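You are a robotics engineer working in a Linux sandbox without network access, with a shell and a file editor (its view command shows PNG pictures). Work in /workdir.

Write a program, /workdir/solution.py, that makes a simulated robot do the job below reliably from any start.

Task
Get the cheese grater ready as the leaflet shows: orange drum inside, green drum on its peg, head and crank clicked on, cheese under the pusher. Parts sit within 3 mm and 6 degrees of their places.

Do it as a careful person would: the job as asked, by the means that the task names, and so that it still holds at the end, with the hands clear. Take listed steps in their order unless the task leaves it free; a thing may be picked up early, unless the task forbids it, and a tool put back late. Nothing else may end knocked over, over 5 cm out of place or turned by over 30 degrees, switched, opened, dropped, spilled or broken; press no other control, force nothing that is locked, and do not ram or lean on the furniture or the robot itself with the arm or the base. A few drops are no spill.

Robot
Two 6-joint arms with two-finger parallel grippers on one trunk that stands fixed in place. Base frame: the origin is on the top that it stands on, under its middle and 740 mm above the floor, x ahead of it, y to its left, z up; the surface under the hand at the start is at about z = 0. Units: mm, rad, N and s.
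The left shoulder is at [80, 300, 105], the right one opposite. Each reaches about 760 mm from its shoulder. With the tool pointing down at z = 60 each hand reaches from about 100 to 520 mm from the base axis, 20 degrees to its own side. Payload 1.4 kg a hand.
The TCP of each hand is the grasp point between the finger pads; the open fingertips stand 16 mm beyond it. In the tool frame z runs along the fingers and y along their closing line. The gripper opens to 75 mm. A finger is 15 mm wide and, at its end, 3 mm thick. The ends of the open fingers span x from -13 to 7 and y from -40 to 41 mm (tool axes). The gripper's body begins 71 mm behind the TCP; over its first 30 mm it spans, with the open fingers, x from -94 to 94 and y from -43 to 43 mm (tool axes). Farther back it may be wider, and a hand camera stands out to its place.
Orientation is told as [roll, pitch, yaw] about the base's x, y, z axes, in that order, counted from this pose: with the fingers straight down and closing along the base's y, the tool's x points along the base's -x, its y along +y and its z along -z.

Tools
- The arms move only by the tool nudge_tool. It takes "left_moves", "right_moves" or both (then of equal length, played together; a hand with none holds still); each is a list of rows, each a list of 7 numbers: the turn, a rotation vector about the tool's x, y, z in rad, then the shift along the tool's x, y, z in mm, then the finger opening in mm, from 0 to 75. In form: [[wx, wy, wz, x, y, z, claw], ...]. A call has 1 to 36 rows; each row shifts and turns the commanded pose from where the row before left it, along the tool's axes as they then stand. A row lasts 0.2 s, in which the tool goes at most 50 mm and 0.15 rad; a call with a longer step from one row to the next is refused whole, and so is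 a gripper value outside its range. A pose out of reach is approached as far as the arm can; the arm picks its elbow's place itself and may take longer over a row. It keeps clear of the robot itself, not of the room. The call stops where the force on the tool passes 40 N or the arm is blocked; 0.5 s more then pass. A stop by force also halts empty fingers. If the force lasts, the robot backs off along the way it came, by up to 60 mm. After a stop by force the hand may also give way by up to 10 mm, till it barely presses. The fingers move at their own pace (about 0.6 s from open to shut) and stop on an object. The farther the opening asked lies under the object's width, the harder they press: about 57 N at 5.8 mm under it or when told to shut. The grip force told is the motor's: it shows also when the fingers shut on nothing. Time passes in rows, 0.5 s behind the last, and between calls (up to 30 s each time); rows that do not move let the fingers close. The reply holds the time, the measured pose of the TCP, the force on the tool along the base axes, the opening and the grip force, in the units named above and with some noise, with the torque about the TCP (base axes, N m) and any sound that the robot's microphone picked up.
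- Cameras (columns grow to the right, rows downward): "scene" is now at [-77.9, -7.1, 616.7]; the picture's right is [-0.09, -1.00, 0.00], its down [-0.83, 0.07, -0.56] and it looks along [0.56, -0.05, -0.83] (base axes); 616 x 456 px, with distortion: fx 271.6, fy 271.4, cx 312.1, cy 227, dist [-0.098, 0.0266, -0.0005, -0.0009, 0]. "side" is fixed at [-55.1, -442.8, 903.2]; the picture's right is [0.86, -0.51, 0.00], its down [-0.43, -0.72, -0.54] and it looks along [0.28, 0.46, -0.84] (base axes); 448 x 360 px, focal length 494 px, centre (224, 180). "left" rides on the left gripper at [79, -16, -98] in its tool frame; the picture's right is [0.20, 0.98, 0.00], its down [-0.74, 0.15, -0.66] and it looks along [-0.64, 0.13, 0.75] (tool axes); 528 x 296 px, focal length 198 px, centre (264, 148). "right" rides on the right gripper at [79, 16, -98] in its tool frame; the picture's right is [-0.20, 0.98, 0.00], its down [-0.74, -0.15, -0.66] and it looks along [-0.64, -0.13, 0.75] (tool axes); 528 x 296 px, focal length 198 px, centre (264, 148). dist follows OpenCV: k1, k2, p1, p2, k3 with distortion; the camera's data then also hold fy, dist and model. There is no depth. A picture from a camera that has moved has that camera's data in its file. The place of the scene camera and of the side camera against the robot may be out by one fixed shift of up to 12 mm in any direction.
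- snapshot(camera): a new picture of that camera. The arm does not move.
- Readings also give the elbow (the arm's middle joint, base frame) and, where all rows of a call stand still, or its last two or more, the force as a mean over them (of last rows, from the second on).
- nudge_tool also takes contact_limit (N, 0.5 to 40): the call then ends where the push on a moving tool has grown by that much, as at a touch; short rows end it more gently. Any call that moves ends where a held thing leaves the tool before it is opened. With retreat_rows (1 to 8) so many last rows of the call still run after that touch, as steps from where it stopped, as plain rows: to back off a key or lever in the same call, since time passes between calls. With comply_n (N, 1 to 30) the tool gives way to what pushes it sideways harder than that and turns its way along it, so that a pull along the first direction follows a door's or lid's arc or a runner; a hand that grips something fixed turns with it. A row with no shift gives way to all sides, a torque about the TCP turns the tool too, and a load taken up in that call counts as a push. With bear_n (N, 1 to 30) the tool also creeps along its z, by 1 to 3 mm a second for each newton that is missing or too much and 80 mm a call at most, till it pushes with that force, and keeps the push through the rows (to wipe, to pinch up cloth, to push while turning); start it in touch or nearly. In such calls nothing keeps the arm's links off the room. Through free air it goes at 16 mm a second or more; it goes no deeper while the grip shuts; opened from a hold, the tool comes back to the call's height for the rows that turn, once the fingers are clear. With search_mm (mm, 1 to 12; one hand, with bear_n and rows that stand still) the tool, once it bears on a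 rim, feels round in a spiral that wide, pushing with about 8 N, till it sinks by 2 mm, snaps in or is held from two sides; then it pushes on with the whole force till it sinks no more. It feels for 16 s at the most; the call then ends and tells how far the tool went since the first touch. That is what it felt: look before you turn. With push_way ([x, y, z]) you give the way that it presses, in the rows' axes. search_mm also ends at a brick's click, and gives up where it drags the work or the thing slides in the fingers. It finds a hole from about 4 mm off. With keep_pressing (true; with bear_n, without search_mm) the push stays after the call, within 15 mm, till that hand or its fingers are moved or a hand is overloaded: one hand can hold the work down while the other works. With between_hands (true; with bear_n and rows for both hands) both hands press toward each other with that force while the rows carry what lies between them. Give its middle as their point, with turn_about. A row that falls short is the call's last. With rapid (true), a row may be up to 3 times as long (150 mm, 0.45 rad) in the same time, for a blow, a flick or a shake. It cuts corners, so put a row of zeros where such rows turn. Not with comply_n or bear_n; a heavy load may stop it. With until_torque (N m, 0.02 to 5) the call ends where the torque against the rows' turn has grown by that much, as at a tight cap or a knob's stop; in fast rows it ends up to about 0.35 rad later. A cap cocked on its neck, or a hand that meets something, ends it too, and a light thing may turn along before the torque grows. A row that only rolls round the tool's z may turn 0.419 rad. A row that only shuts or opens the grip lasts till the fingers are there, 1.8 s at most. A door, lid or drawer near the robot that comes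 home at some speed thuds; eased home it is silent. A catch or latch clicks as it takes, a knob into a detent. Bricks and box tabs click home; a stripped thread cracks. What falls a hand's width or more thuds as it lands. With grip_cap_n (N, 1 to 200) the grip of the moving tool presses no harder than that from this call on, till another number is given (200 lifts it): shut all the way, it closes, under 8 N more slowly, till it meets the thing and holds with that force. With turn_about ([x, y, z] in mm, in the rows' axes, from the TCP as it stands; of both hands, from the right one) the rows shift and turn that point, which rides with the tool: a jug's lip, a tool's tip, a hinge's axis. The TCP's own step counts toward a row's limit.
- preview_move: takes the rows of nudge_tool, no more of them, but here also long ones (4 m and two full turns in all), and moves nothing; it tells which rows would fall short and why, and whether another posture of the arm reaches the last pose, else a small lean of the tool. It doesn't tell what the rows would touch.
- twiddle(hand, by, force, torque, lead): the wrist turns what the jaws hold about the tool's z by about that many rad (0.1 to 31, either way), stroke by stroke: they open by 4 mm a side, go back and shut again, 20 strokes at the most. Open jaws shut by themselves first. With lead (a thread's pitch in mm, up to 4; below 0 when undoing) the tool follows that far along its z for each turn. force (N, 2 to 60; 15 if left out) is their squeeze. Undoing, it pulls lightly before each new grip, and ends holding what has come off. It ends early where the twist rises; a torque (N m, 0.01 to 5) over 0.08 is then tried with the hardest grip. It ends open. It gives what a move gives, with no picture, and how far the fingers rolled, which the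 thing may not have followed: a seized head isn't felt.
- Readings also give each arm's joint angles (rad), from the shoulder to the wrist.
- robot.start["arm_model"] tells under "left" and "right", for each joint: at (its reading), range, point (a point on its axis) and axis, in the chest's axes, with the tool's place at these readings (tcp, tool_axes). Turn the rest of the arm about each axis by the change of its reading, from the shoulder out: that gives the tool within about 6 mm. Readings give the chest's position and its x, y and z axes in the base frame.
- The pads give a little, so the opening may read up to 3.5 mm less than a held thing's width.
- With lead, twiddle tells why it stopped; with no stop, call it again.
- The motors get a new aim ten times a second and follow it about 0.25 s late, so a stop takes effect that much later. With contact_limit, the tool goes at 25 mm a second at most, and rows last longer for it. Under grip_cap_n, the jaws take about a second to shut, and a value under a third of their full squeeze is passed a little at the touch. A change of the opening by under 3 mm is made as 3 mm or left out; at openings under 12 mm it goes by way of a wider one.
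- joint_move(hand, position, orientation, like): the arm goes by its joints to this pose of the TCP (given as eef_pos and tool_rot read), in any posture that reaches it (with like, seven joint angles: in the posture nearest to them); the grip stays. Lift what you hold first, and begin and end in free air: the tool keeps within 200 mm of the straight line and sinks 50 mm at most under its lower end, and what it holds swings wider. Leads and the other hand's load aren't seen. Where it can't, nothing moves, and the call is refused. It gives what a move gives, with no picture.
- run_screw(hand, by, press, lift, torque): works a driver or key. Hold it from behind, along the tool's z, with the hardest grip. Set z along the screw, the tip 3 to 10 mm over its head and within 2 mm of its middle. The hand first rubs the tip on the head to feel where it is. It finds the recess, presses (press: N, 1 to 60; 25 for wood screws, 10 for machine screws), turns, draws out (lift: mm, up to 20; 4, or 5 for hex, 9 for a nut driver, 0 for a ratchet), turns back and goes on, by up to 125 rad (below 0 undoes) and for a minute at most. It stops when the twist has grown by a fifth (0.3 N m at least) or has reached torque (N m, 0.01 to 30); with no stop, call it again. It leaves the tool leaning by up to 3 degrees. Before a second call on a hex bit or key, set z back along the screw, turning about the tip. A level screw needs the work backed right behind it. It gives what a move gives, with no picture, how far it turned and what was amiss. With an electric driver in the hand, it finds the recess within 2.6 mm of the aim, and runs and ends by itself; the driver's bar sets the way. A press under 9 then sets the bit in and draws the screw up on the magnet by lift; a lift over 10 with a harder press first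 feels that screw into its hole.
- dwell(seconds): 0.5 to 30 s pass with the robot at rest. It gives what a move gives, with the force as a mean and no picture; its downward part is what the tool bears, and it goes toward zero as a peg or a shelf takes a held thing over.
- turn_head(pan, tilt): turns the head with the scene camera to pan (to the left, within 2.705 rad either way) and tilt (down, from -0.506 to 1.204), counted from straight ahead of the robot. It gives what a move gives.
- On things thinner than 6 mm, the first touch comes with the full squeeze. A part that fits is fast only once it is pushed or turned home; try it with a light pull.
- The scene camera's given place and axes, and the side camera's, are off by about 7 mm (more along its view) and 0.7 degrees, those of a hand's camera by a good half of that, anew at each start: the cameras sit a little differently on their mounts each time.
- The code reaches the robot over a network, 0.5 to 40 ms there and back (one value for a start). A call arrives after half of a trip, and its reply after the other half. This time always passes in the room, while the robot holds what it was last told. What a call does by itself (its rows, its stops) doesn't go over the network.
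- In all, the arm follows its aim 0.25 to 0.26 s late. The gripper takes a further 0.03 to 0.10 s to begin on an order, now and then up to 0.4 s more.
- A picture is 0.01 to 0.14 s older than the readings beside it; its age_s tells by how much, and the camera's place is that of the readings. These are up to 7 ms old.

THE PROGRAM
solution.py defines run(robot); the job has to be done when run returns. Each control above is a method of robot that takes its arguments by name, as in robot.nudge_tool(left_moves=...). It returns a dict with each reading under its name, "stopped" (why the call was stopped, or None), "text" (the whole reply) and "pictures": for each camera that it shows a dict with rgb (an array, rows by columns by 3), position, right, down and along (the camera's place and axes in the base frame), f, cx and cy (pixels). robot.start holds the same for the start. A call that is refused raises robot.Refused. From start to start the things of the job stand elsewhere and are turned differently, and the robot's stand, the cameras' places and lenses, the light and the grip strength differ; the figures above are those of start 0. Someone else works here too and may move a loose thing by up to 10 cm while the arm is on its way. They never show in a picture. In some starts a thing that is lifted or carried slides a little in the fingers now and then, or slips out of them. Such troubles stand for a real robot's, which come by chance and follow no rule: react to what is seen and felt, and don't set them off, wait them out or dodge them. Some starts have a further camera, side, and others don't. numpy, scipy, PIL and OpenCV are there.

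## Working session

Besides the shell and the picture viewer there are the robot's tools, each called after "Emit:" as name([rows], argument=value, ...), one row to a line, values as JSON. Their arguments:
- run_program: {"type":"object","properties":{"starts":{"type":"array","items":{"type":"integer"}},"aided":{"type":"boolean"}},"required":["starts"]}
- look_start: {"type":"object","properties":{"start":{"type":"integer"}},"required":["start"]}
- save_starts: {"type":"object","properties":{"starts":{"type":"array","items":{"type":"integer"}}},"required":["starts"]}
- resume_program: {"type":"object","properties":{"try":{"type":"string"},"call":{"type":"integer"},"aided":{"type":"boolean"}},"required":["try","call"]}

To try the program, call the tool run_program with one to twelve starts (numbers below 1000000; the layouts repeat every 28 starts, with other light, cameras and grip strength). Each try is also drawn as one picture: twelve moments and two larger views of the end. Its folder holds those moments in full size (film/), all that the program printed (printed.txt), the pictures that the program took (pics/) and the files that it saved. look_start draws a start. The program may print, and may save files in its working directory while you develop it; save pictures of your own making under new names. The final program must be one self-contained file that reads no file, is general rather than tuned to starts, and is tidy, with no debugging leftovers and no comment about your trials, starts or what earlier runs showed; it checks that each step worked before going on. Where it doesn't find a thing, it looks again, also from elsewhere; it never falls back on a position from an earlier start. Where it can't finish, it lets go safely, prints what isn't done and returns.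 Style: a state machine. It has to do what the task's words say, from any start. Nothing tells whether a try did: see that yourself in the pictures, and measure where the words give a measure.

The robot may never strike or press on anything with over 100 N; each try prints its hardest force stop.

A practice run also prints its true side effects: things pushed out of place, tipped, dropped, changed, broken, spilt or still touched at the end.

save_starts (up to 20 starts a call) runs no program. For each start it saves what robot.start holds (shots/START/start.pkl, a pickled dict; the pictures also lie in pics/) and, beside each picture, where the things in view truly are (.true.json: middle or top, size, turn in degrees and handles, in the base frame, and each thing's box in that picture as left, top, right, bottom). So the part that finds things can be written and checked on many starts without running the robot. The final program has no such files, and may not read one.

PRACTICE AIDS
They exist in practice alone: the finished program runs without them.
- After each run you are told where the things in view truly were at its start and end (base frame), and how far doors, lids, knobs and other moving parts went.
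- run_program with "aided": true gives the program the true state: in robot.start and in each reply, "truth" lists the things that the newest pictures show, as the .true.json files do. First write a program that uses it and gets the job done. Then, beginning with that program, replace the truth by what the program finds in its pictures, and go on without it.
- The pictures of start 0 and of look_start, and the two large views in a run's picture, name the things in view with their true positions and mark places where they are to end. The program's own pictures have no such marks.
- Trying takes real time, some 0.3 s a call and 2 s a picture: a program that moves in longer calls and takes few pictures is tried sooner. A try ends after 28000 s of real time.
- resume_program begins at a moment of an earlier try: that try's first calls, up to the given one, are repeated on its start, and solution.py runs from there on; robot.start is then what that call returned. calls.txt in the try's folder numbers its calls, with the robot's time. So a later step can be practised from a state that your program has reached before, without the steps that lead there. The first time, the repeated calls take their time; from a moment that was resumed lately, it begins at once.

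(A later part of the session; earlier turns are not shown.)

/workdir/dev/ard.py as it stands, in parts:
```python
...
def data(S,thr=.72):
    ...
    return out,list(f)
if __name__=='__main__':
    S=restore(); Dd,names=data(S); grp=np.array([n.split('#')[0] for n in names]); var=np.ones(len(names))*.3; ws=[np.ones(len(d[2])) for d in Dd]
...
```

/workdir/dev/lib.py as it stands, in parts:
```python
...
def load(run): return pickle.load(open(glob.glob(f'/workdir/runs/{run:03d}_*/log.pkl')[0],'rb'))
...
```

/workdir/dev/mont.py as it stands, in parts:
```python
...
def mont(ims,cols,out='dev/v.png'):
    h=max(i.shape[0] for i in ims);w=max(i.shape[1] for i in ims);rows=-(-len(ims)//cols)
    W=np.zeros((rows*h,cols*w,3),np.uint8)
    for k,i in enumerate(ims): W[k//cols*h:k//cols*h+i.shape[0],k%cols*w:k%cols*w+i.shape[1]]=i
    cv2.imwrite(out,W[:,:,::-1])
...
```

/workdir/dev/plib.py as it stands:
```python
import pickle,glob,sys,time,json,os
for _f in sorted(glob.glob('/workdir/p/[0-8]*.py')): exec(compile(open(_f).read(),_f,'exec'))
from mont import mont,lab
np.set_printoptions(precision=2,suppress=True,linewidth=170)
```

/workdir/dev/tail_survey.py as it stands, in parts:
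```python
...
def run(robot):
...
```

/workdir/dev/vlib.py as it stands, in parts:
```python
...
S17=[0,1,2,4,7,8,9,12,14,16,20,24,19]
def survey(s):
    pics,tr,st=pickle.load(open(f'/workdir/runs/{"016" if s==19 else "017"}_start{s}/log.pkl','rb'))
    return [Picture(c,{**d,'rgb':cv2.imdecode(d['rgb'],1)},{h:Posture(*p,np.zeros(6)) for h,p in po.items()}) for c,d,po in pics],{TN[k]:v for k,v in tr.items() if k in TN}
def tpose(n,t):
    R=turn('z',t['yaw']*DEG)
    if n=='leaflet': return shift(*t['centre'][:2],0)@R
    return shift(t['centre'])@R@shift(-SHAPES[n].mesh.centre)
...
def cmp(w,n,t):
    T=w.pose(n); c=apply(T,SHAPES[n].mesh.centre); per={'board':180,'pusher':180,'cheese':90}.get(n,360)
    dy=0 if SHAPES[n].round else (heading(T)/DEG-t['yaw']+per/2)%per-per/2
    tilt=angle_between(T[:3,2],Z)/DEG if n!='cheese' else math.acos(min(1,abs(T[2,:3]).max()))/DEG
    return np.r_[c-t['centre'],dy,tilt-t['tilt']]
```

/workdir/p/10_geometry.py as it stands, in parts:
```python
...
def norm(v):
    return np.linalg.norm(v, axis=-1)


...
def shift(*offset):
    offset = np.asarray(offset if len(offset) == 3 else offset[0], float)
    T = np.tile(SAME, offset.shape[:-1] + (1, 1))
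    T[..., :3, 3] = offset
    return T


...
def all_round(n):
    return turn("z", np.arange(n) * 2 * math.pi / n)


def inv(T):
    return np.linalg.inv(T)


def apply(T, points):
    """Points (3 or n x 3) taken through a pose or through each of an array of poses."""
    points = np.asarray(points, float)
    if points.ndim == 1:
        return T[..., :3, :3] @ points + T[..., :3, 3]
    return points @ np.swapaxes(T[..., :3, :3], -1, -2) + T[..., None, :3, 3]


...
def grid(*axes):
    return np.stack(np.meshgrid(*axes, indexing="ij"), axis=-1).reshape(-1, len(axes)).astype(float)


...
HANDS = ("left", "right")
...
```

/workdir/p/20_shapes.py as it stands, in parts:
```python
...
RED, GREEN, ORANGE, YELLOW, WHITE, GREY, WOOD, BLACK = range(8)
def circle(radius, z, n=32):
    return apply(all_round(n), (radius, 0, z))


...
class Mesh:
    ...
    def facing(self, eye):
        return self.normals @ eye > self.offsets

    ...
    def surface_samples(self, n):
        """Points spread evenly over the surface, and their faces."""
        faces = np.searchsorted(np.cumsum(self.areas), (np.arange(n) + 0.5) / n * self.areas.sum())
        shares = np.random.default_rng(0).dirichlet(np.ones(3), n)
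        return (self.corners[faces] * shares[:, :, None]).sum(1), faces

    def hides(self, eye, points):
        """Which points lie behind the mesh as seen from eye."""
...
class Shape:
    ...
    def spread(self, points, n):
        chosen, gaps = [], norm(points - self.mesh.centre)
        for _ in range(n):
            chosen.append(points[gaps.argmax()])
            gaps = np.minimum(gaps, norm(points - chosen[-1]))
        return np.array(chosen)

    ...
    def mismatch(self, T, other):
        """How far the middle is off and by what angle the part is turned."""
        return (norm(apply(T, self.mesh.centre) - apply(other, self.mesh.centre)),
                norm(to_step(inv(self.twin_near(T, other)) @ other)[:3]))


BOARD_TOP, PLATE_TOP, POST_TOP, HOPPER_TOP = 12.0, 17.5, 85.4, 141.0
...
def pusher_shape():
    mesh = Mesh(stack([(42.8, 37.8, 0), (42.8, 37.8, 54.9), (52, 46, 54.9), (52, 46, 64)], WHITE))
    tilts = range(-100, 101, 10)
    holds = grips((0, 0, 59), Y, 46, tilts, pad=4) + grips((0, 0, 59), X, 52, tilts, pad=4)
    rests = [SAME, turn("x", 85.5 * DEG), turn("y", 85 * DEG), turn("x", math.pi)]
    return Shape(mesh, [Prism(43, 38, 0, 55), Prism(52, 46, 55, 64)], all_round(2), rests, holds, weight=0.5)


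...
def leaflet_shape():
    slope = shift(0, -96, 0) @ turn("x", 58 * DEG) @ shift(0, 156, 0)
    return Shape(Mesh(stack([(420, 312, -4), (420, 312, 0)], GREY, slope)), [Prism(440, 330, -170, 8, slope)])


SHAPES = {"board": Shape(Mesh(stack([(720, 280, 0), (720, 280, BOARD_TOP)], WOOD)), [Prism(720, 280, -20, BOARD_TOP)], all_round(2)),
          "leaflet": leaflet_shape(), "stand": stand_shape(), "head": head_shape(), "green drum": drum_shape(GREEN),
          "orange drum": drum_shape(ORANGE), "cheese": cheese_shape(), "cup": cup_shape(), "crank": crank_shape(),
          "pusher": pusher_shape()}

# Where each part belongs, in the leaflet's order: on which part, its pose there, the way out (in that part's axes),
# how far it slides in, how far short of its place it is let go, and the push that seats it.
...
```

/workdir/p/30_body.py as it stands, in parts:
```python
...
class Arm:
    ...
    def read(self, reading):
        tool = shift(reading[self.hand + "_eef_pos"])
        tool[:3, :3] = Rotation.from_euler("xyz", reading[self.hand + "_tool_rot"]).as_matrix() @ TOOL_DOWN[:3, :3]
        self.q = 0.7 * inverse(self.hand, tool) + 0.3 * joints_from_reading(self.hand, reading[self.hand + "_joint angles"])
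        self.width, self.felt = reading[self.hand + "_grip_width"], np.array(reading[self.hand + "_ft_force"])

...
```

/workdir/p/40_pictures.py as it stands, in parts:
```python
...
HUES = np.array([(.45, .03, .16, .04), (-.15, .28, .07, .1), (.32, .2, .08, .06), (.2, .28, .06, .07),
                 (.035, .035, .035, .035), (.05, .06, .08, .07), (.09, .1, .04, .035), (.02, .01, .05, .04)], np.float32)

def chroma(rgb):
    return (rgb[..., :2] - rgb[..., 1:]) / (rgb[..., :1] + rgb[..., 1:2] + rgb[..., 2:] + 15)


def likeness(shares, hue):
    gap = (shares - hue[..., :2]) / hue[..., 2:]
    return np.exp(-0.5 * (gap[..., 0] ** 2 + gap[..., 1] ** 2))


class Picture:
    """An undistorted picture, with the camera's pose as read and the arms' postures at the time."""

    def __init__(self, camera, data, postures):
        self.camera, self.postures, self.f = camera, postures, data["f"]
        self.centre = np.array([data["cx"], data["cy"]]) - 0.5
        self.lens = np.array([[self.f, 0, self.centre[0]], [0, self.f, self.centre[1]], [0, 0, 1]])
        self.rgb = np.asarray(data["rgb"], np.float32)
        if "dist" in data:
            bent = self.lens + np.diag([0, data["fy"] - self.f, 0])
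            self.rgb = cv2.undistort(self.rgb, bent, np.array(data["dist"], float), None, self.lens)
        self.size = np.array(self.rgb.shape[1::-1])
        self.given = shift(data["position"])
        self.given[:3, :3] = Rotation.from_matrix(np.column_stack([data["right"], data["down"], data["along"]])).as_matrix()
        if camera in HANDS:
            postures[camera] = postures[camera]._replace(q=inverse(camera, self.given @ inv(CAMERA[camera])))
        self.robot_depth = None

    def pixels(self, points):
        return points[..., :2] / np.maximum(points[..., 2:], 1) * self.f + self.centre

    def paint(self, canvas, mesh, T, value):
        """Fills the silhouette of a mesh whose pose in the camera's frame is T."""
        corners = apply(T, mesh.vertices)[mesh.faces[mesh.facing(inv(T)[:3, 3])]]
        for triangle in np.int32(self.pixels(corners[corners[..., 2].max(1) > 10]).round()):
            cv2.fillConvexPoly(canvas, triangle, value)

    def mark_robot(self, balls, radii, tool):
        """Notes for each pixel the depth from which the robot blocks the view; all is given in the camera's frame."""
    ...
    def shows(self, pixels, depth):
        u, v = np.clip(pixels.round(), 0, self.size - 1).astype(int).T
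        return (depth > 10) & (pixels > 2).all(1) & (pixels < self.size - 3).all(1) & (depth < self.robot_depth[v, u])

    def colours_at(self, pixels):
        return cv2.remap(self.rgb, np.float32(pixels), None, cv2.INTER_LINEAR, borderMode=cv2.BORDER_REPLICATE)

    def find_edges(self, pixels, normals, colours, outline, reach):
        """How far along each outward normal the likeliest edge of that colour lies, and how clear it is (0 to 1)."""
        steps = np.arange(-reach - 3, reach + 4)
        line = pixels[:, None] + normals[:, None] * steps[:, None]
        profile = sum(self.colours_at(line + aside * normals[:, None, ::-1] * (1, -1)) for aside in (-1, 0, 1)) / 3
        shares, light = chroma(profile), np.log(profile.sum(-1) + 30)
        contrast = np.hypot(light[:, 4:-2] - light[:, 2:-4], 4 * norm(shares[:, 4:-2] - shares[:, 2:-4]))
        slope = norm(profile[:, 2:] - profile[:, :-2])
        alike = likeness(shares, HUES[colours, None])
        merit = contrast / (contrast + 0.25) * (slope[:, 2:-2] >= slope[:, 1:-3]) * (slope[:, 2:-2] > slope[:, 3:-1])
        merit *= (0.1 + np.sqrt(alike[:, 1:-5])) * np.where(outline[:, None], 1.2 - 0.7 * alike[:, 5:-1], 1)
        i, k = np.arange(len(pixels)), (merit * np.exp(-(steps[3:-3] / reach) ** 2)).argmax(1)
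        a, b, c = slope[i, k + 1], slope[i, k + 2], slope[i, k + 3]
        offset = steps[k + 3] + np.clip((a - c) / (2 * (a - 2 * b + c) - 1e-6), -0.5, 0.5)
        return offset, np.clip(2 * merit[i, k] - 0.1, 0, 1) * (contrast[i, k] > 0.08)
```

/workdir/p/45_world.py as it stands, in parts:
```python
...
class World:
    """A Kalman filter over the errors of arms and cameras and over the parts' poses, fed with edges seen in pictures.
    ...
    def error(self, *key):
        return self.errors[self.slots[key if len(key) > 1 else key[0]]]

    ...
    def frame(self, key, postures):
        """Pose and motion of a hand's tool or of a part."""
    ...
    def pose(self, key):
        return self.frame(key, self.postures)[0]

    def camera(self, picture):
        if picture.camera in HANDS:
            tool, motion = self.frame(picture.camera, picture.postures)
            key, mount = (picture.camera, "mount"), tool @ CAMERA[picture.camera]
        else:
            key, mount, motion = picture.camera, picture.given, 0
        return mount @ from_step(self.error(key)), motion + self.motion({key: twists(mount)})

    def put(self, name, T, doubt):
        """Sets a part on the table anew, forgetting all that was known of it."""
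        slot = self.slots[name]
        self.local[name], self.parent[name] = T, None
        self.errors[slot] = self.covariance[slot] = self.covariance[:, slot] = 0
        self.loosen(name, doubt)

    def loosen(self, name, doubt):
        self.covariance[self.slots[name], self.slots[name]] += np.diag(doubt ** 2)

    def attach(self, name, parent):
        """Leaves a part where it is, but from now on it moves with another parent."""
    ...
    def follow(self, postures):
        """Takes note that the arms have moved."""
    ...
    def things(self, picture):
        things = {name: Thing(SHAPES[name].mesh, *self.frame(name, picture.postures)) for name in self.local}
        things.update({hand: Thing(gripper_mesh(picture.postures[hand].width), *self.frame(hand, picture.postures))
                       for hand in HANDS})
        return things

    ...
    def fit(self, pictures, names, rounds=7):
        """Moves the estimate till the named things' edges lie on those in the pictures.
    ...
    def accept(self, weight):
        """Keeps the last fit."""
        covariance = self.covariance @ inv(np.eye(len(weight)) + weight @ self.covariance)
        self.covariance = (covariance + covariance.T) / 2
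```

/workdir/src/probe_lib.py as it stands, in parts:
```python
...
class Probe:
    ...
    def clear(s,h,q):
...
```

View /workdir/dev/v.png

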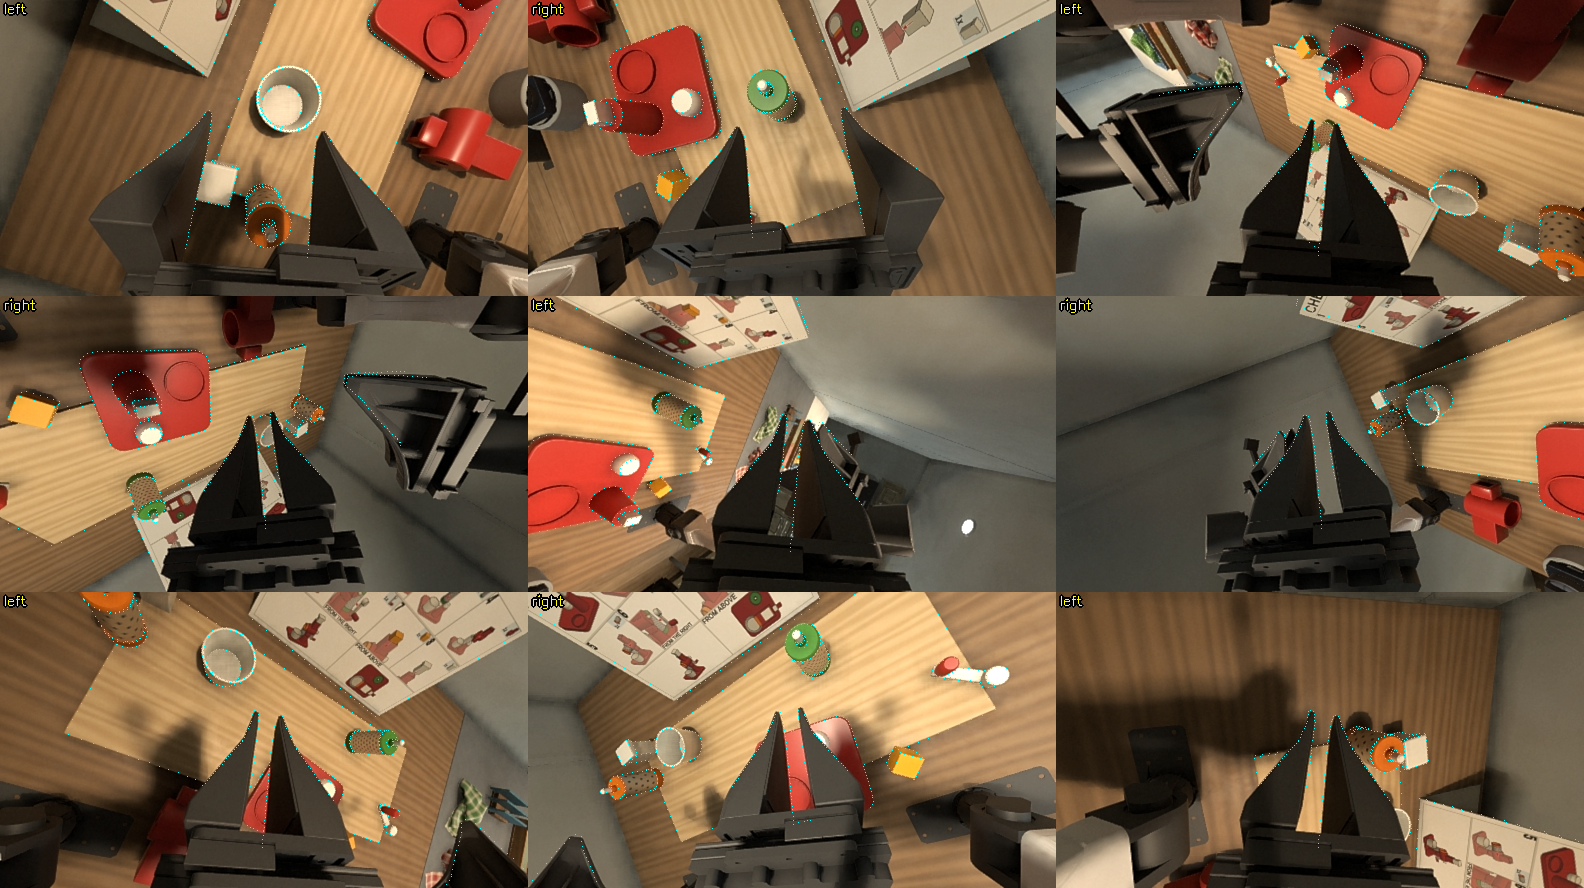

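```bash
cd /workdir/dev && cat > t.py <<'E'
from vlib import *
from multiprocessing import Pool
def one(s):
    P,tr=survey(s); w=World({p.camera for p in P}-set(HANDS)); w.follow(P[-1].postures)
    for h in HANDS:
        W,sc=w.fit([p for p in P if p.camera==h][:3],[h]); w.accept(W)
    w.put('stand',tpose('stand',tr['stand']),spread(.08,10))
    W,sc=w.fit(P,['stand'],12); w.accept(W*.1)
    for n,t in tr.items():
        if t['tilt']<30 and n not in('stand','leaflet'): w.put(n,tpose(n,t),spread(.08,5) if n not in('board','leaflet') else np.array([0,0,.03,8,8,0]))
    W,sc=w.fit(P,list(w.local),9); w.accept(W)
    col={}
    for p in P:
        w.mark_robot(p); C=inv(w.camera(p)[0])@w.pose('board')
        for k,G in (('b',grid(np.arange(-340,341,20),np.arange(-120,121,20),[12])),('t',grid(np.r_[-500:-380:10,380:500:10],np.arange(-120,121,20),[0]))):
            Q=apply(C,G); u=p.pixels(Q); ok=p.shows(u,Q[:,2])
            if ok.any(): col.setdefault((p.camera,k),[]).append(p.colours_at(u[ok][None])[0])
    col={k:(np.median(chroma(np.vstack(v)),0),np.percentile(np.vstack(v).mean(1),[20,50,85])) for k,v in col.items()}
    return s,{n:(sc[n][1],cmp(w,n,tr[n]),tr[n]['centre']) for n in w.local},w,col
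if __name__=='__main__':
    R=Pool(2).map(one,S17); pickle.dump(R,open('t.pkl','wb'))
    for n in SHAPES:
        L=[r[1][n] for r in R if n in r[1]]
        if L: E=np.array([l[1] for l in L]); print(n,np.array([l[0] for l in L]),'\n    ',E.mean(0),E.std(0))
    A=np.array([[*l[2][:2],*l[1][:3]] for r in R for l in r[1].values()]); print(np.linalg.lstsq(np.c_[(A[:,0]-300)/300,A[:,1]/300,np.ones(len(A))],A[:,2:],rcond=None)[0])
    for k in ARM_ERRORS:
        for h in HANDS: E=np.array([r[2].error(h,k)/ARM_ERRORS[k] for r in R]); print(k,h,E.mean(0),E.std(0))
    for c in ('scene','side'): E=np.array([r[2].error(c)/FIXED_CAMERA_ERRORS for r in R if c in r[2].slots]); print(c,E.mean(0),E.std(0))
    for r in R[:8]: print(r[0],' | '.join(f"{c[:2]} {(r[3][c,'b'][0]*100).round().astype(int)}{r[3][c,'b'][1].astype(int)} {(r[3][c,'t'][0]*100).round().astype(int)}{int(r[3][c,'t'][1][1])}" for c in ('left','right','scene')))
E
OMP_NUM_THREADS=1 python3 t.py
```

```text
board [0.86 0.85 0.81 0.8  0.85 0.89 0.86 0.87 0.91 0.91 0.92 0.89 0.91] 
     [0.3  0.58 0.   0.07 0.  ] [0.58 0.79 0.   0.14 0.  ]
stand [0.88 0.82 0.83 0.85 0.86 0.84 0.83 0.81 0.87 0.87 0.84 0.84 0.87] 
     [0.17 0.43 1.13 0.02 0.16] [0.45 0.71 0.42 0.31 0.21]
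head [0.86 0.86 0.85 0.88 0.74 0.87 0.82 0.84 0.88 0.85] 
     [-0.16  1.9   0.36  0.18  0.39] [0.45 0.92 0.47 0.29 0.17]
green drum [0.75 0.74 0.69 0.74 0.77 0.75 0.74 0.74 0.7  0.73 0.77 0.77 0.76] 
     [0.54 0.32 0.36 0.   0.4 ] [0.54 0.93 0.62 0.   0.22]
orange drum [0.74 0.7  0.76 0.66 0.69 0.73 0.74 0.76 0.72] 
     [-0.48  1.76  1.3   0.    0.3 ] [1.   0.62 0.44 0.   0.1 ]
cheese [0.67 0.85 0.9  0.88 0.86 0.87 0.86 0.86 0.9  0.9  0.87 0.84] 
     [ 0.66 -0.55  0.21  0.04 -0.58] [1.05 1.22 0.61 0.73 3.39]
cup [0.86 0.87 0.78 0.83 0.86 0.86 0.84 0.86 0.84 0.83 0.81 0.86 0.87] 
     [0.4  1.83 1.6  0.   0.38] [0.7  1.   0.43 0.   0.16]
crank [0.84 0.86 0.82 0.85 0.87 0.85 0.83 0.87 0.82 0.85 0.85 0.85 0.82] 
     [ 0.29 -0.8   1.37  0.1   0.36] [0.62 0.99 0.66 0.28 1.19]
pusher [0.81 0.82 0.83 0.76 0.83 0.79 0.81 0.79 0.8 ] 
     [-0.06  1.54 -0.18  0.33  0.72] [0.87 0.79 0.41 0.53 0.33]
[[ 0.74  0.89 -0.41]
 [-0.29  1.29 -0.01]
 [ 0.13  1.01  0.71]]
zero left [-0.32  0.12 -0.28 -0.02  0.54  0.03] [0.61 0.35 0.43 0.65 1.19 0.81]
zero right [ 0.06  0.14 -0.55 -0.22  0.74 -0.7 ] [0.65 0.59 0.35 0.73 1.07 0.82]
sag left [ 0.    0.44  0.32  0.41  0.16 -0.04] [0.   0.47 0.56 0.25 0.43 0.11]
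sag right [ 0.    0.24  0.35  0.32  0.2  -0.06] [0.   0.55 0.7  0.27 0.7  0.13]
play left [1.42 2.32 1.55 1.76 2.2  2.17] [0.65 0.4  0.11 0.08 0.52 0.7 ]
play right [1.37 2.3  1.48 1.75 2.1  1.9 ] [0.7  0.51 0.09 0.18 0.95 0.79]
drift left [-0.05  0.02 -0.05 -0.    0.07  0.  ] [0.1  0.06 0.07 0.03 0.16 0.04]
drift right [ 0.01  0.02 -0.09 -0.01  0.1  -0.03] [0.11 0.1  0.06 0.03 0.14 0.04]
base left [ 0.42 -2.88 -0.11  0.21  0.37 -0.51] [0.35 0.6  0.2  0.73 0.62 0.52]
base right [-0.24 -2.34  0.02 -0.02 -0.79  0.  ] [0.47 0.54 0.22 0.85 0.44 0.67]
mount left [ 0.3  -0.63  0.63 -0.21  0.54 -0.34] [0.94 0.52 0.76 0.62 1.06 1.53]
mount right [ 0.3   0.57 -0.46 -0.68  0.52 -0.47] [1.13 1.26 1.03 0.81 1.14 1.14]
scene [-0.62 -0.39  0.1  -0.23  0.62 -0.19] [0.38 0.43 0.57 0.57 0.46 0.55]
side [-0.34  0.04 -0.09  0.    0.03 -0.41] [0.37 0.49 0.4  0.23 0.39 0.63]
0 le [9 8][ 87 144 201] [10  9]106 | ri [9 9][ 79 120 157] [11  9]70 | sc [10  9][ 88 129 169] [11 10]80
1 le [7 8][ 97 152 172] [9 8]109 | ri [8 8][100 162 191] [10  8]107 | sc [7 8][ 73 144 179] [9 8]110
2 le [7 8][ 84 169 210] [9 9]115 | ri [10  9][ 96 155 185] [13 10]83 | sc [8 9][ 60 105 171] [9 9]102
4 le [ 7 10][ 79 136 157] [ 9 10]85 | ri [5 9][ 90 141 161] [7 9]73 | sc [ 8 10][ 91 138 160] [10 10]98
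7 le [6 9][ 75 124 155] [8 9]90 | ri [6 9][ 99 136 162] [8 9]71 | sc [ 6 10][ 66 103 123] [8 9]40
8 le [6 8][ 88 138 175] [7 8]92 | ri [ 7 10][ 88 127 151] [10 11]67 | sc [6 8][ 70 104 148] [8 8]92
9 le [ 7 10][ 78 128 149] [9 9]81 | ri [ 8 10][ 81 130 145] [10 10]68 | sc [ 7 10][ 68 114 135] [9 9]65
12 le [6 7][ 82 134 150] [8 7]85 | ri [6 8][ 75 134 158] [7 7]85 | sc [6 7][ 64 122 151] [8 7]78
```

```bash
cd /workdir && python3 - <<'E'
s=open('/workdir/p/40_pictures.py').read()
s=s.replace('''class Picture:
    """An undistorted picture, with the camera's pose as read and the arms' postures at the time."""

    def __init__(self, camera, data, postures):''','''def balancing_gains(rgb):
    """Gains for a camera's three channels that give the wood in its picture the usual hue."""
    rgb = np.float32(rgb).reshape(-1, 3)
    wood = rgb[(likeness(chroma(rgb), HUES[WOOD]) > 0.35) & (rgb.sum(1) > 150)]
    if len(wood) < len(rgb) / 20:
        return np.ones(3, np.float32)
    return np.float32((0.427, 0.334, 0.239) / np.median(wood / wood.sum(1, keepdims=True), axis=0))


class Picture:
    """An undistorted, colour-balanced picture, with the camera's pose as read and the arms' postures at the time."""

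    def __init__(self, camera, data, gains, postures):''')
s=s.replace('self.rgb = np.asarray(data["rgb"], np.float32)','self.rgb = np.float32(data["rgb"]) * gains')
open('/workdir/p/40_pictures.py','w').write(s)
s=open('/workdir/dev/vlib.py').read()
s=s.replace("    return [Picture(c,{**d,'rgb':cv2.imdecode(d['rgb'],1)},","    G={c:balancing_gains(d['rgb']) for c,d in pickle.load(open(f'/workdir/shots/{s}/start.pkl','rb'))['pictures'].items()}\n    return [Picture(c,{**d,'rgb':cv2.imdecode(d['rgb'],1)},G[c],")
open('/workdir/dev/vlib.py','w').write(s)
E
cd dev && cat > t2.py <<'E'
from vlib import *
R=pickle.load(open('t.pkl','rb')); D={}
for s,_,w,_ in R:
    P,tr=survey(s)
    for p in P:
        w.mark_robot(p); C=w.camera(p)[0]; th=w.things(p)
        wood=p.rgb[likeness(chroma(p.rgb),HUES[WOOD])>.6].mean(1); ref=np.percentile(wood,90)
        for n in w.local:
            m=SHAPES[n].mesh; pts,f=m.surface_samples(300); T=inv(C)@th[n].pose; Q=apply(T,pts); u=p.pixels(Q); ok=p.shows(u,Q[:,2])&m.facing(inv(T)[:3,3])[f]
            for o in th.values():
                B=inv(o.pose)@C
                if ok.any(): ok[ok]=~o.mesh.hides(B[:3,3],apply(B,Q[ok]))
            if not ok.any(): continue
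            c=p.colours_at(u[ok][None])[0]; nz=(m.normals[f[ok]]@th[n].pose[2,:3])>.7
            for k in set(m.colours[f[ok]]):
                for up in (0,1):
                    j=(m.colours[f[ok]]==k)&(nz==up); D.setdefault((k,n,up),[]).append(np.c_[chroma(c[j]),c[j].mean(1)/ref])
for k in sorted(D):
    v=np.vstack(D[k])
    if len(v)>30: print('RED GREEN ORANGE YELLOW WHITE GREY WOOD'.split()[k[0]],k[1:],len(v),*(np.percentile(v,[15,50,85],axis=0).T*100).round().astype(int))
E
OMP_NUM_THREADS=1 python3 t2.py
```

```text
RED ('crank', 0) 5749 [13 27 40] [5 7 9] [33 46 71]
RED ('crank', 1) 1033 [22 33 41] [3 4 7] [52 66 82]
RED ('head', 0) 7312 [24 39 51] [4 6 8] [17 32 48]
RED ('head', 1) 1469 [27 41 54] [2 4 6] [14 45 61]
RED ('stand', 0) 4055 [20 42 56] [4 6 8] [22 32 53]
RED ('stand', 1) 11206 [29 40 45] [3 4 4] [50 59 71]
GREEN ('green drum', 0) 2438 [-15  -1   5] [13 20 28] [25 38 61]
GREEN ('green drum', 1) 2354 [-18 -14  -4] [16 24 27] [42 57 70]
ORANGE ('orange drum', 0) 1323 [16 25 31] [12 17 21] [23 41 61]
ORANGE ('orange drum', 1) 1550 [20 26 29] [14 19 21] [36 66 81]
YELLOW ('cheese', 0) 10884 [13 18 21] [15 22 26] [43 55 71]
YELLOW ('cheese', 1) 5864 [11 14 16] [17 21 24] [ 83  98 113]
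WHITE ('crank', 0) 5302 [3 5 7] [4 6 8] [ 55  75 101]
WHITE ('crank', 1) 5476 [1 2 3] [2 3 4] [ 98 131 156]
WHITE ('cup', 0) 14152 [2 4 9] [4 5 9] [55 72 93]
WHITE ('cup', 1) 2076 [2 3 3] [3 4 5] [ 88 108 128]
WHITE ('green drum', 0) 373 [-9 -2  3] [ 4  8 16] [ 49  69 116]
WHITE ('green drum', 1) 132 [1 2 3] [2 3 4] [123 143 163]
WHITE ('orange drum', 0) 250 [ 3 10 19] [ 3  7 11] [ 44  69 100]
WHITE ('orange drum', 1) 91 [1 2 3] [2 3 4] [ 73 128 145]
WHITE ('pusher', 0) 8026 [4 6 8] [5 6 8] [48 65 83]
WHITE ('pusher', 1) 4339 [1 2 3] [3 3 4] [105 128 148]
WHITE ('stand', 0) 1057 [ 5 10 21] [3 4 5] [ 51  71 105]
WHITE ('stand', 1) 821 [0 2 3] [1 3 4] [122 144 160]
GREY ('green drum', 0) 7785 [ 5  8 10] [ 8  9 11] [51 64 76]
GREY ('orange drum', 0) 4471 [ 8 10 13] [ 8  9 11] [31 46 63]
WOOD ('board', 0) 689 [ 7  9 11] [ 8 10 12] [33 52 74]
WOOD ('board', 1) 13724 [7 8 9] [ 8  9 10] [ 76  95 108]
```

```bash
cd /workdir && python3 - <<'E'
s=open('/workdir/p/40_pictures.py').read()
a=s.index('HUES = '); b=s.index('def chroma')
s=s[:a]+'''HUES = np.array([(.43, .045, .15, .04), (-.13, .24, .08, .09), (.28, .18, .07, .05), (.17, .24, .05, .06),
                 (.03, .04, .035, .035), (.07, .08, .06, .05), (.085, .09, .04, .035), (.02, .01, .05, .04)], np.float32)


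'''+s[b:]
s=s.replace('''    def paint(self, canvas, mesh, T, value):
        """Fills the silhouette of a mesh whose pose in the camera's frame is T."""
        corners = apply(T, mesh.vertices)[mesh.faces[mesh.facing(inv(T)[:3, 3])]]''','''    def paint(self, canvas, mesh, T, value, faces=True):
        """Fills the silhouette of a mesh whose pose in the camera's frame is T."""
        corners = apply(T, mesh.vertices)[mesh.faces[mesh.facing(inv(T)[:3, 3]) & faces]]''')
s=s.replace('''    def find_edges(''','''    def colour_map(self, colour):
        """How much each pixel looks like that colour; white and the board are told by their brightness too."""
        shares, light = chroma(self.rgb), self.rgb.sum(-1)
        alike = likeness(shares, HUES[colour])
        if colour in (WHITE, WOOD):
            light = light / np.percentile(np.r_[light[likeness(shares, HUES[WOOD]) > 0.6], 300], 90)
            alike = alike ** 2 * np.clip(light / 0.3 - 1, 0, 1) if colour == WHITE else alike * np.clip(light / 0.4 - 1.3, 0, 1)
        return np.float32(np.clip(2 * alike - 0.2, 0, 1))

    def find_edges(''')
open('/workdir/p/40_pictures.py','w').write(s)
s=open('/workdir/p/20_shapes.py').read()
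s=s.replace('(420, 312, 0)], GREY, slope)','(420, 312, 0)], WHITE, slope)')
open('/workdir/p/20_shapes.py','w').write(s)
E
cat > p/50_finding.py <<'E'
# ---------------------------------------------------------------- finding things

CELL, CELLS, FIRST_CELL = 6.0, (30, 200, 130), np.array([-30.0, -620, 0])
GOOD_FIT, FAIR_FIT = 0.7, 0.55


def colour_volume(world, pictures, colour):
    """For each cell over the table (by z, y, x), the share of the pictures that show that colour there."""
    total = np.zeros((*CELLS, 2), np.float32)
    for picture in pictures:
        world.mark_robot(picture)
        to_camera = inv(world.camera(picture)[0])
        alike = picture.colour_map(colour)
        covered, explained = np.zeros((2, *alike.shape), np.uint8)
        for name in set(world.local) - {"board"}:
            mesh, T = SHAPES[name].mesh, to_camera @ world.frame(name, picture.postures)[0]
            picture.paint(covered, mesh, T, 1)
            picture.paint(explained, mesh, T, 1, mesh.colours == colour)
        v, u = (np.indices(alike.shape) - picture.centre[::-1, None, None]) / picture.f
        downward = u * to_camera[0, 2] + v * to_camera[1, 2] + to_camera[2, 2] < -0.2
        counts = np.where(covered, alike, 1) * (downward & (picture.robot_depth > 5e3) & (cv2.dilate(explained, np.ones((5, 5))) == 0))
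        layers = np.dstack([alike * counts, counts])
        for k in range(CELLS[0]):
            plane = picture.lens @ (to_camera @ shift(FIRST_CELL + k * CELL * Z))[:3, [0, 1, 3]] * (CELL, CELL, 1)
            total[k] += cv2.warpPerspective(layers, plane, CELLS[:0:-1], flags=cv2.INTER_LINEAR | cv2.WARP_INVERSE_MAP)
    return total[..., 0] / (total[..., 1] + 1)


def template(mesh, rest):
    """Points on a resting part that should show its colours and points beside it that should not, with their weights."""
    points, faces = mesh.surface_samples(4000)
    points, normals, colours = apply(rest, points), mesh.normals[faces] @ rest[:3, :3].T, mesh.colours[faces]
    outward = (normals * (points - apply(rest, mesh.centre))).sum(1) > 0
    on = np.where(normals[:, 2] > 0.5, 4, normals[:, 2] > -0.5) * (colours != GREY)
    beside = (abs(normals[:, 2]) < 0.5) * outward * (colours != GREY)
    on, beside = (np.searchsorted(np.cumsum(w), (np.arange(n) + 0.5) / n * w.sum()) for w, n in ((on, 90), (beside, 60)))
    rarity = np.bincount(colours[on])[colours[on]] ** -0.5
    return (np.vstack([points[on] - 2 * normals[on], points[beside] + 12 * normals[beside]]), colours[np.r_[on, beside]],
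            np.r_[rarity / rarity.sum(), np.full(60, -0.7 / 60)])


def distinct(shape, poses, distance, angle):
    kept = []
    for T in poses:
        if all(np.any(np.array(shape.mismatch(T, other)) > (distance, angle)) for other in kept):
            kept.append(T)
            yield T


def likely_poses(world, pictures, name):
    """Resting poses of a part, those that go best with the colours in the pictures first."""
    shape, found = SHAPES[name], []
    pad = int(shape.mesh.radius / CELL) + 4
    volumes = {colour: np.pad(colour_volume(world, pictures, colour), ((0, 0), (pad, pad), (pad, pad)))
               for colour in set(shape.mesh.colours) - {GREY}}
    for rest in shape.rests:
        points, colours, weights = template(shape.mesh, rest)
        for turned in distinct(shape, all_round(24) @ rest, 5, 0.1):
            for height in (0,) if name in SCENERY else (0, BOARD_TOP, BOARD_TOP + PLATE_TOP):
                T = shift(0, 0, height) @ turned
                cells = (apply(T @ inv(rest), points) / CELL).round().astype(int) + (pad, pad, 0)
                score = np.zeros(CELLS[1:], np.float32)
                for (i, j, k), colour, weight in zip(cells, colours, weights):
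                    if 0 <= k < CELLS[0]:
                        cv2.scaleAdd(volumes[colour][k, j:j + CELLS[1], i:i + CELLS[2]], weight, score, score)
                for _ in range(2):
                    _, best, _, place = cv2.minMaxLoc(score)
                    found.append((best, shift(FIRST_CELL + CELL * np.r_[place, 0]) @ T))
                    cv2.circle(score, place, 10, -1, -1)
    return distinct(shape, [T for _, T in sorted(found, key=lambda item: -item[0])], 25, 0.5)


def find(world, pictures, name, tries=10):
    """Searches the pictures for a thing and puts it into the world; tells whether it was found."""
    world.forget(name)
    doubt = np.array([0, 0, 0.1, 15, 15, 0]) if name in SCENERY else np.array([0.1, 0.1, 0.12, 6, 6, 6])
    before, trials = world.errors.copy(), []
    for T, _ in zip(likely_poses(world, pictures, name), range(tries)):
        world.errors = before.copy()
        world.put(name, T, doubt)
        weight, scores = world.fit(pictures, [name], 9)
        count, share = scores[name]
        trials.append((share * count / (count + 15), T, world.errors, weight))
        LOG(name, len(trials), round(share, 2), count, apply(world.pose(name), SHAPES[name].mesh.centre).round(), world.pose(name)[2, :3].round(2))
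    share, T, errors, weight = max(trials, key=lambda trial: trial[0])
    if share < FAIR_FIT:
        world.errors = before
        world.forget(name)
        return False
    world.put(name, T, doubt)
    world.errors = errors
    world.accept(weight)
    return True


E
python3 - <<'E'
s=open('/workdir/p/45_world.py').read()
s=s.replace('''    def loosen(self''','''    def forget(self, name):
        for child in [child for child in self.local if self.parent[child] == name]:
            self.attach(child, None)
        self.local.pop(name, None)

    def loosen(self''')
open('/workdir/p/45_world.py','w').write(s)
s=open('/workdir/p/20_shapes.py').read()
s=s.replace('''          "pusher": pusher_shape()}
''','''          "pusher": pusher_shape()}
SCENERY = ("board", "leaflet")
''')
open('/workdir/p/20_shapes.py','w').write(s)
E
cat > dev/t.py <<'E'
import vlib,plib
from vlib import *
from multiprocessing import Pool
def one(s):
    out=[]; plib.LOG=lambda *a: out.append(a)
    P,tr=survey(s); w=World({p.camera for p in P}-set(HANDS)); w.follow(P[-1].postures); txt=f'--- {s}\n'
    for h in HANDS:
        W,sc=w.fit([p for p in P if p.camera==h][:3],[h]); w.accept(W)
    for n in ['stand','board','leaflet','head','green drum','orange drum','cheese','cup','crank','pusher']:
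        t0=time.time(); out.clear(); ok=find(w,P,n)
        txt+=f'{n[:7]:7} {time.time()-t0:.0f}s '+' '.join('%2d%s'%(o[2]*100,'*' if ok and norm(o[4]-apply(w.pose(n),SHAPES[n].mesh.centre))<3 and (n=='cheese' or norm(o[5]-w.pose(n)[2,:3])<.1) else ' ') for o in out)+f' {cmp(w,n,tr[n]).round(1) if ok else None}\n'
    pickle.dump(w,open(f'w{s}.pkl','wb'))
    return txt
if __name__=='__main__':
    for t in Pool(2).imap(one,[int(a) for a in sys.argv[1:]] or S17): print(t,end='')
E
cd dev; OMP_NUM_THREADS=1 python3 t.py 20 16
```

```text
--- 20
stand   15s 86* 39  47  21  80  13  85  18  26  26  [ 1.3 -0.9  0.8  0.4  0.6]
board   14s 78* 51  26  14  16  19   9  20  11  28  [1.6 0.7 0.  0.1 0. ]
leaflet 13s 18  14  16  15  14  11  13  14  19  53  None
head    14s 85* 38  30  27  45  30  25  34  28  30  [-2.3  1.5 -1.3 -0.1  0.7]
green d 15s 79* 16  16  18  13  18  16  14  14   9  [ 1.   0.6 -0.1  0.   0.5]
orange  14s 69* 21  18  15  17  11  11   5  12  13  [-2.4  4.4  1.   0.   0.2]
cheese  13s 94* 90* 76* 44  92* 22  25  63  21  39  [ 0.1 -0.7 -0.8  2.5 -1.7]
cup     14s 36  26  41  25  33  27  15  30  27  26  None
crank   14s 87* 45  52  11  46  18  48  16  53  16  [ 1.5 -1.4  0.7 -0.1  1.3]
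pusher  14s 81* 81* 47  48  44  40  66* 25  37  66* [-1.2  5.4 -0.4 -0.4  0.4]
--- 16
stand   15s 84* 24  25  18  34  27  74  39  24  27  [-1.2  2.1  2.1 -0.2  0.5]
board   14s 59  16  16  14  78* 16  10  18  16  17  [-1.9  3.2  0.   0.1  0. ]
leaflet 13s 14  16  10   7  10   7  16  17  10  19  None
head    14s 87* 42* 44  57* 43  51  60* 24  26  53  [-1.2  4.8  0.5 -0.1  0.7]
green d 14s 74* 17  15  16  13  18  17  19  13  13  [-0.8  2.9  0.9  0.   1. ]
orange  14s 67* 14  16  34  25  14  31   9  12   6  [ 0.1  5.9  1.6  0.  -0.4]
cheese  12s 93* 50* 93* 71*  8  10   7   6   7   6  [-0.7  2.7  0.5  0.3  1. ]
cup     13s 40   7  15   9  18  15  19   6  10   4  None
crank   14s 38  84* 44  45  13  53  12  54   1  45  [-1.2  2.   1.   0.1 -1. ]
pusher  13s 65  78* 52  59  17  63  44  16  41  34  [ 0.   5.  -0.1 -0.4  0.4]
```

```bash
cd /workdir/dev && cat > t2.py <<'E'
import plib
from vlib import *
plib.CELLS=(30,230,140)
ims=[]
for s in (20,16):
    P,tr=survey(s); w=pickle.load(open(f'w{s}.pkl','rb'))
    for n in list(w.local):
        if n not in('stand','board'): w.forget(n)
    V=colour_volume(w,P,WHITE); G=colour_volume(w,P,WOOD)
    f=Picture.colour_map; Picture.colour_map=lambda p,c: np.float32(likeness(chroma(p.rgb),HUES[WOOD])>.5); T=colour_volume(w,P,WOOD); Picture.colour_map=f
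    ims+=[cv2.resize(np.dstack([np.uint8(a*255)]*3),None,fx=2,fy=2) for a in (T[0],G[2],V[2],V[11],V[20])]
    print(s,tr['board']['centre'],[(FIRST_CELL[k]+6*np.nonzero(np.percentile(T[0],80,axis=k)>.4)[0][[0,-1]]) for k in (0,1)])
mont(ims,5,'v.png')
import cProfile,pstats
w=pickle.load(open(f'w16.pkl','rb')); cProfile.run("w.fit(P,['crank'],9)",'prof'); pstats.Stats('prof').sort_stats('cumtime').print_stats(16)
E
OMP_NUM_THREADS=1 python3 t2.py | cut -c1-130
```

```text
20 [330.0, -18.0, 6.0] [array([-30., 732.]), array([-620.,  592.])]
16 [331.0, -137.0, 6.0] [array([-30., 732.]), array([-620.,  490.])]
Thu Dec 24 04:59:24 2026    prof

         3438469 function calls (3232414 primitive calls) in 2.245 seconds

   Ordered by: cumulative time
   List reduced from 193 to 16 due to restriction <16>

   ncalls  tottime  percall  cumtime  percall filename:lineno(function)
        1    0.000    0.000    2.245    2.245 {built-in method builtins.exec}
        1    0.000    0.000    2.245    2.245 <string>:1(<module>)
        1    0.006    0.006    2.245    2.245 /workdir/p/45_world.py:182(fit)
       54    0.005    0.000    1.873    0.035 /workdir/p/45_world.py:137(visible_edges)
       54    0.002    0.000    1.424    0.026 /workdir/p/45_world.py:120(mark_robot)
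       54    0.034    0.001    1.109    0.021 /workdir/p/40_pictures.py:53(mark_robot)
     6600    0.026    0.000    0.799    0.000 /workdir/p/10_geometry.py:62(aligning)
 1434/903    0.012    0.000    0.767    0.001 /workdir/p/45_world.py:60(frame)
     6228    0.024    0.000    0.517    0.000 /workdir/p/10_geometry.py:75(twists)
      468    0.006    0.000    0.506    0.001 /workdir/p/45_world.py:54(joint_errors)
      828    0.006    0.000    0.497    0.001 /workdir/p/10_geometry.py:126(joint_twists)
      468    0.018    0.000    0.485    0.001 /workdir/p/10_geometry.py:156(own_weight_torques)
      270    0.003    0.000    0.446    0.002 /workdir/p/45_world.py:78(camera)
```

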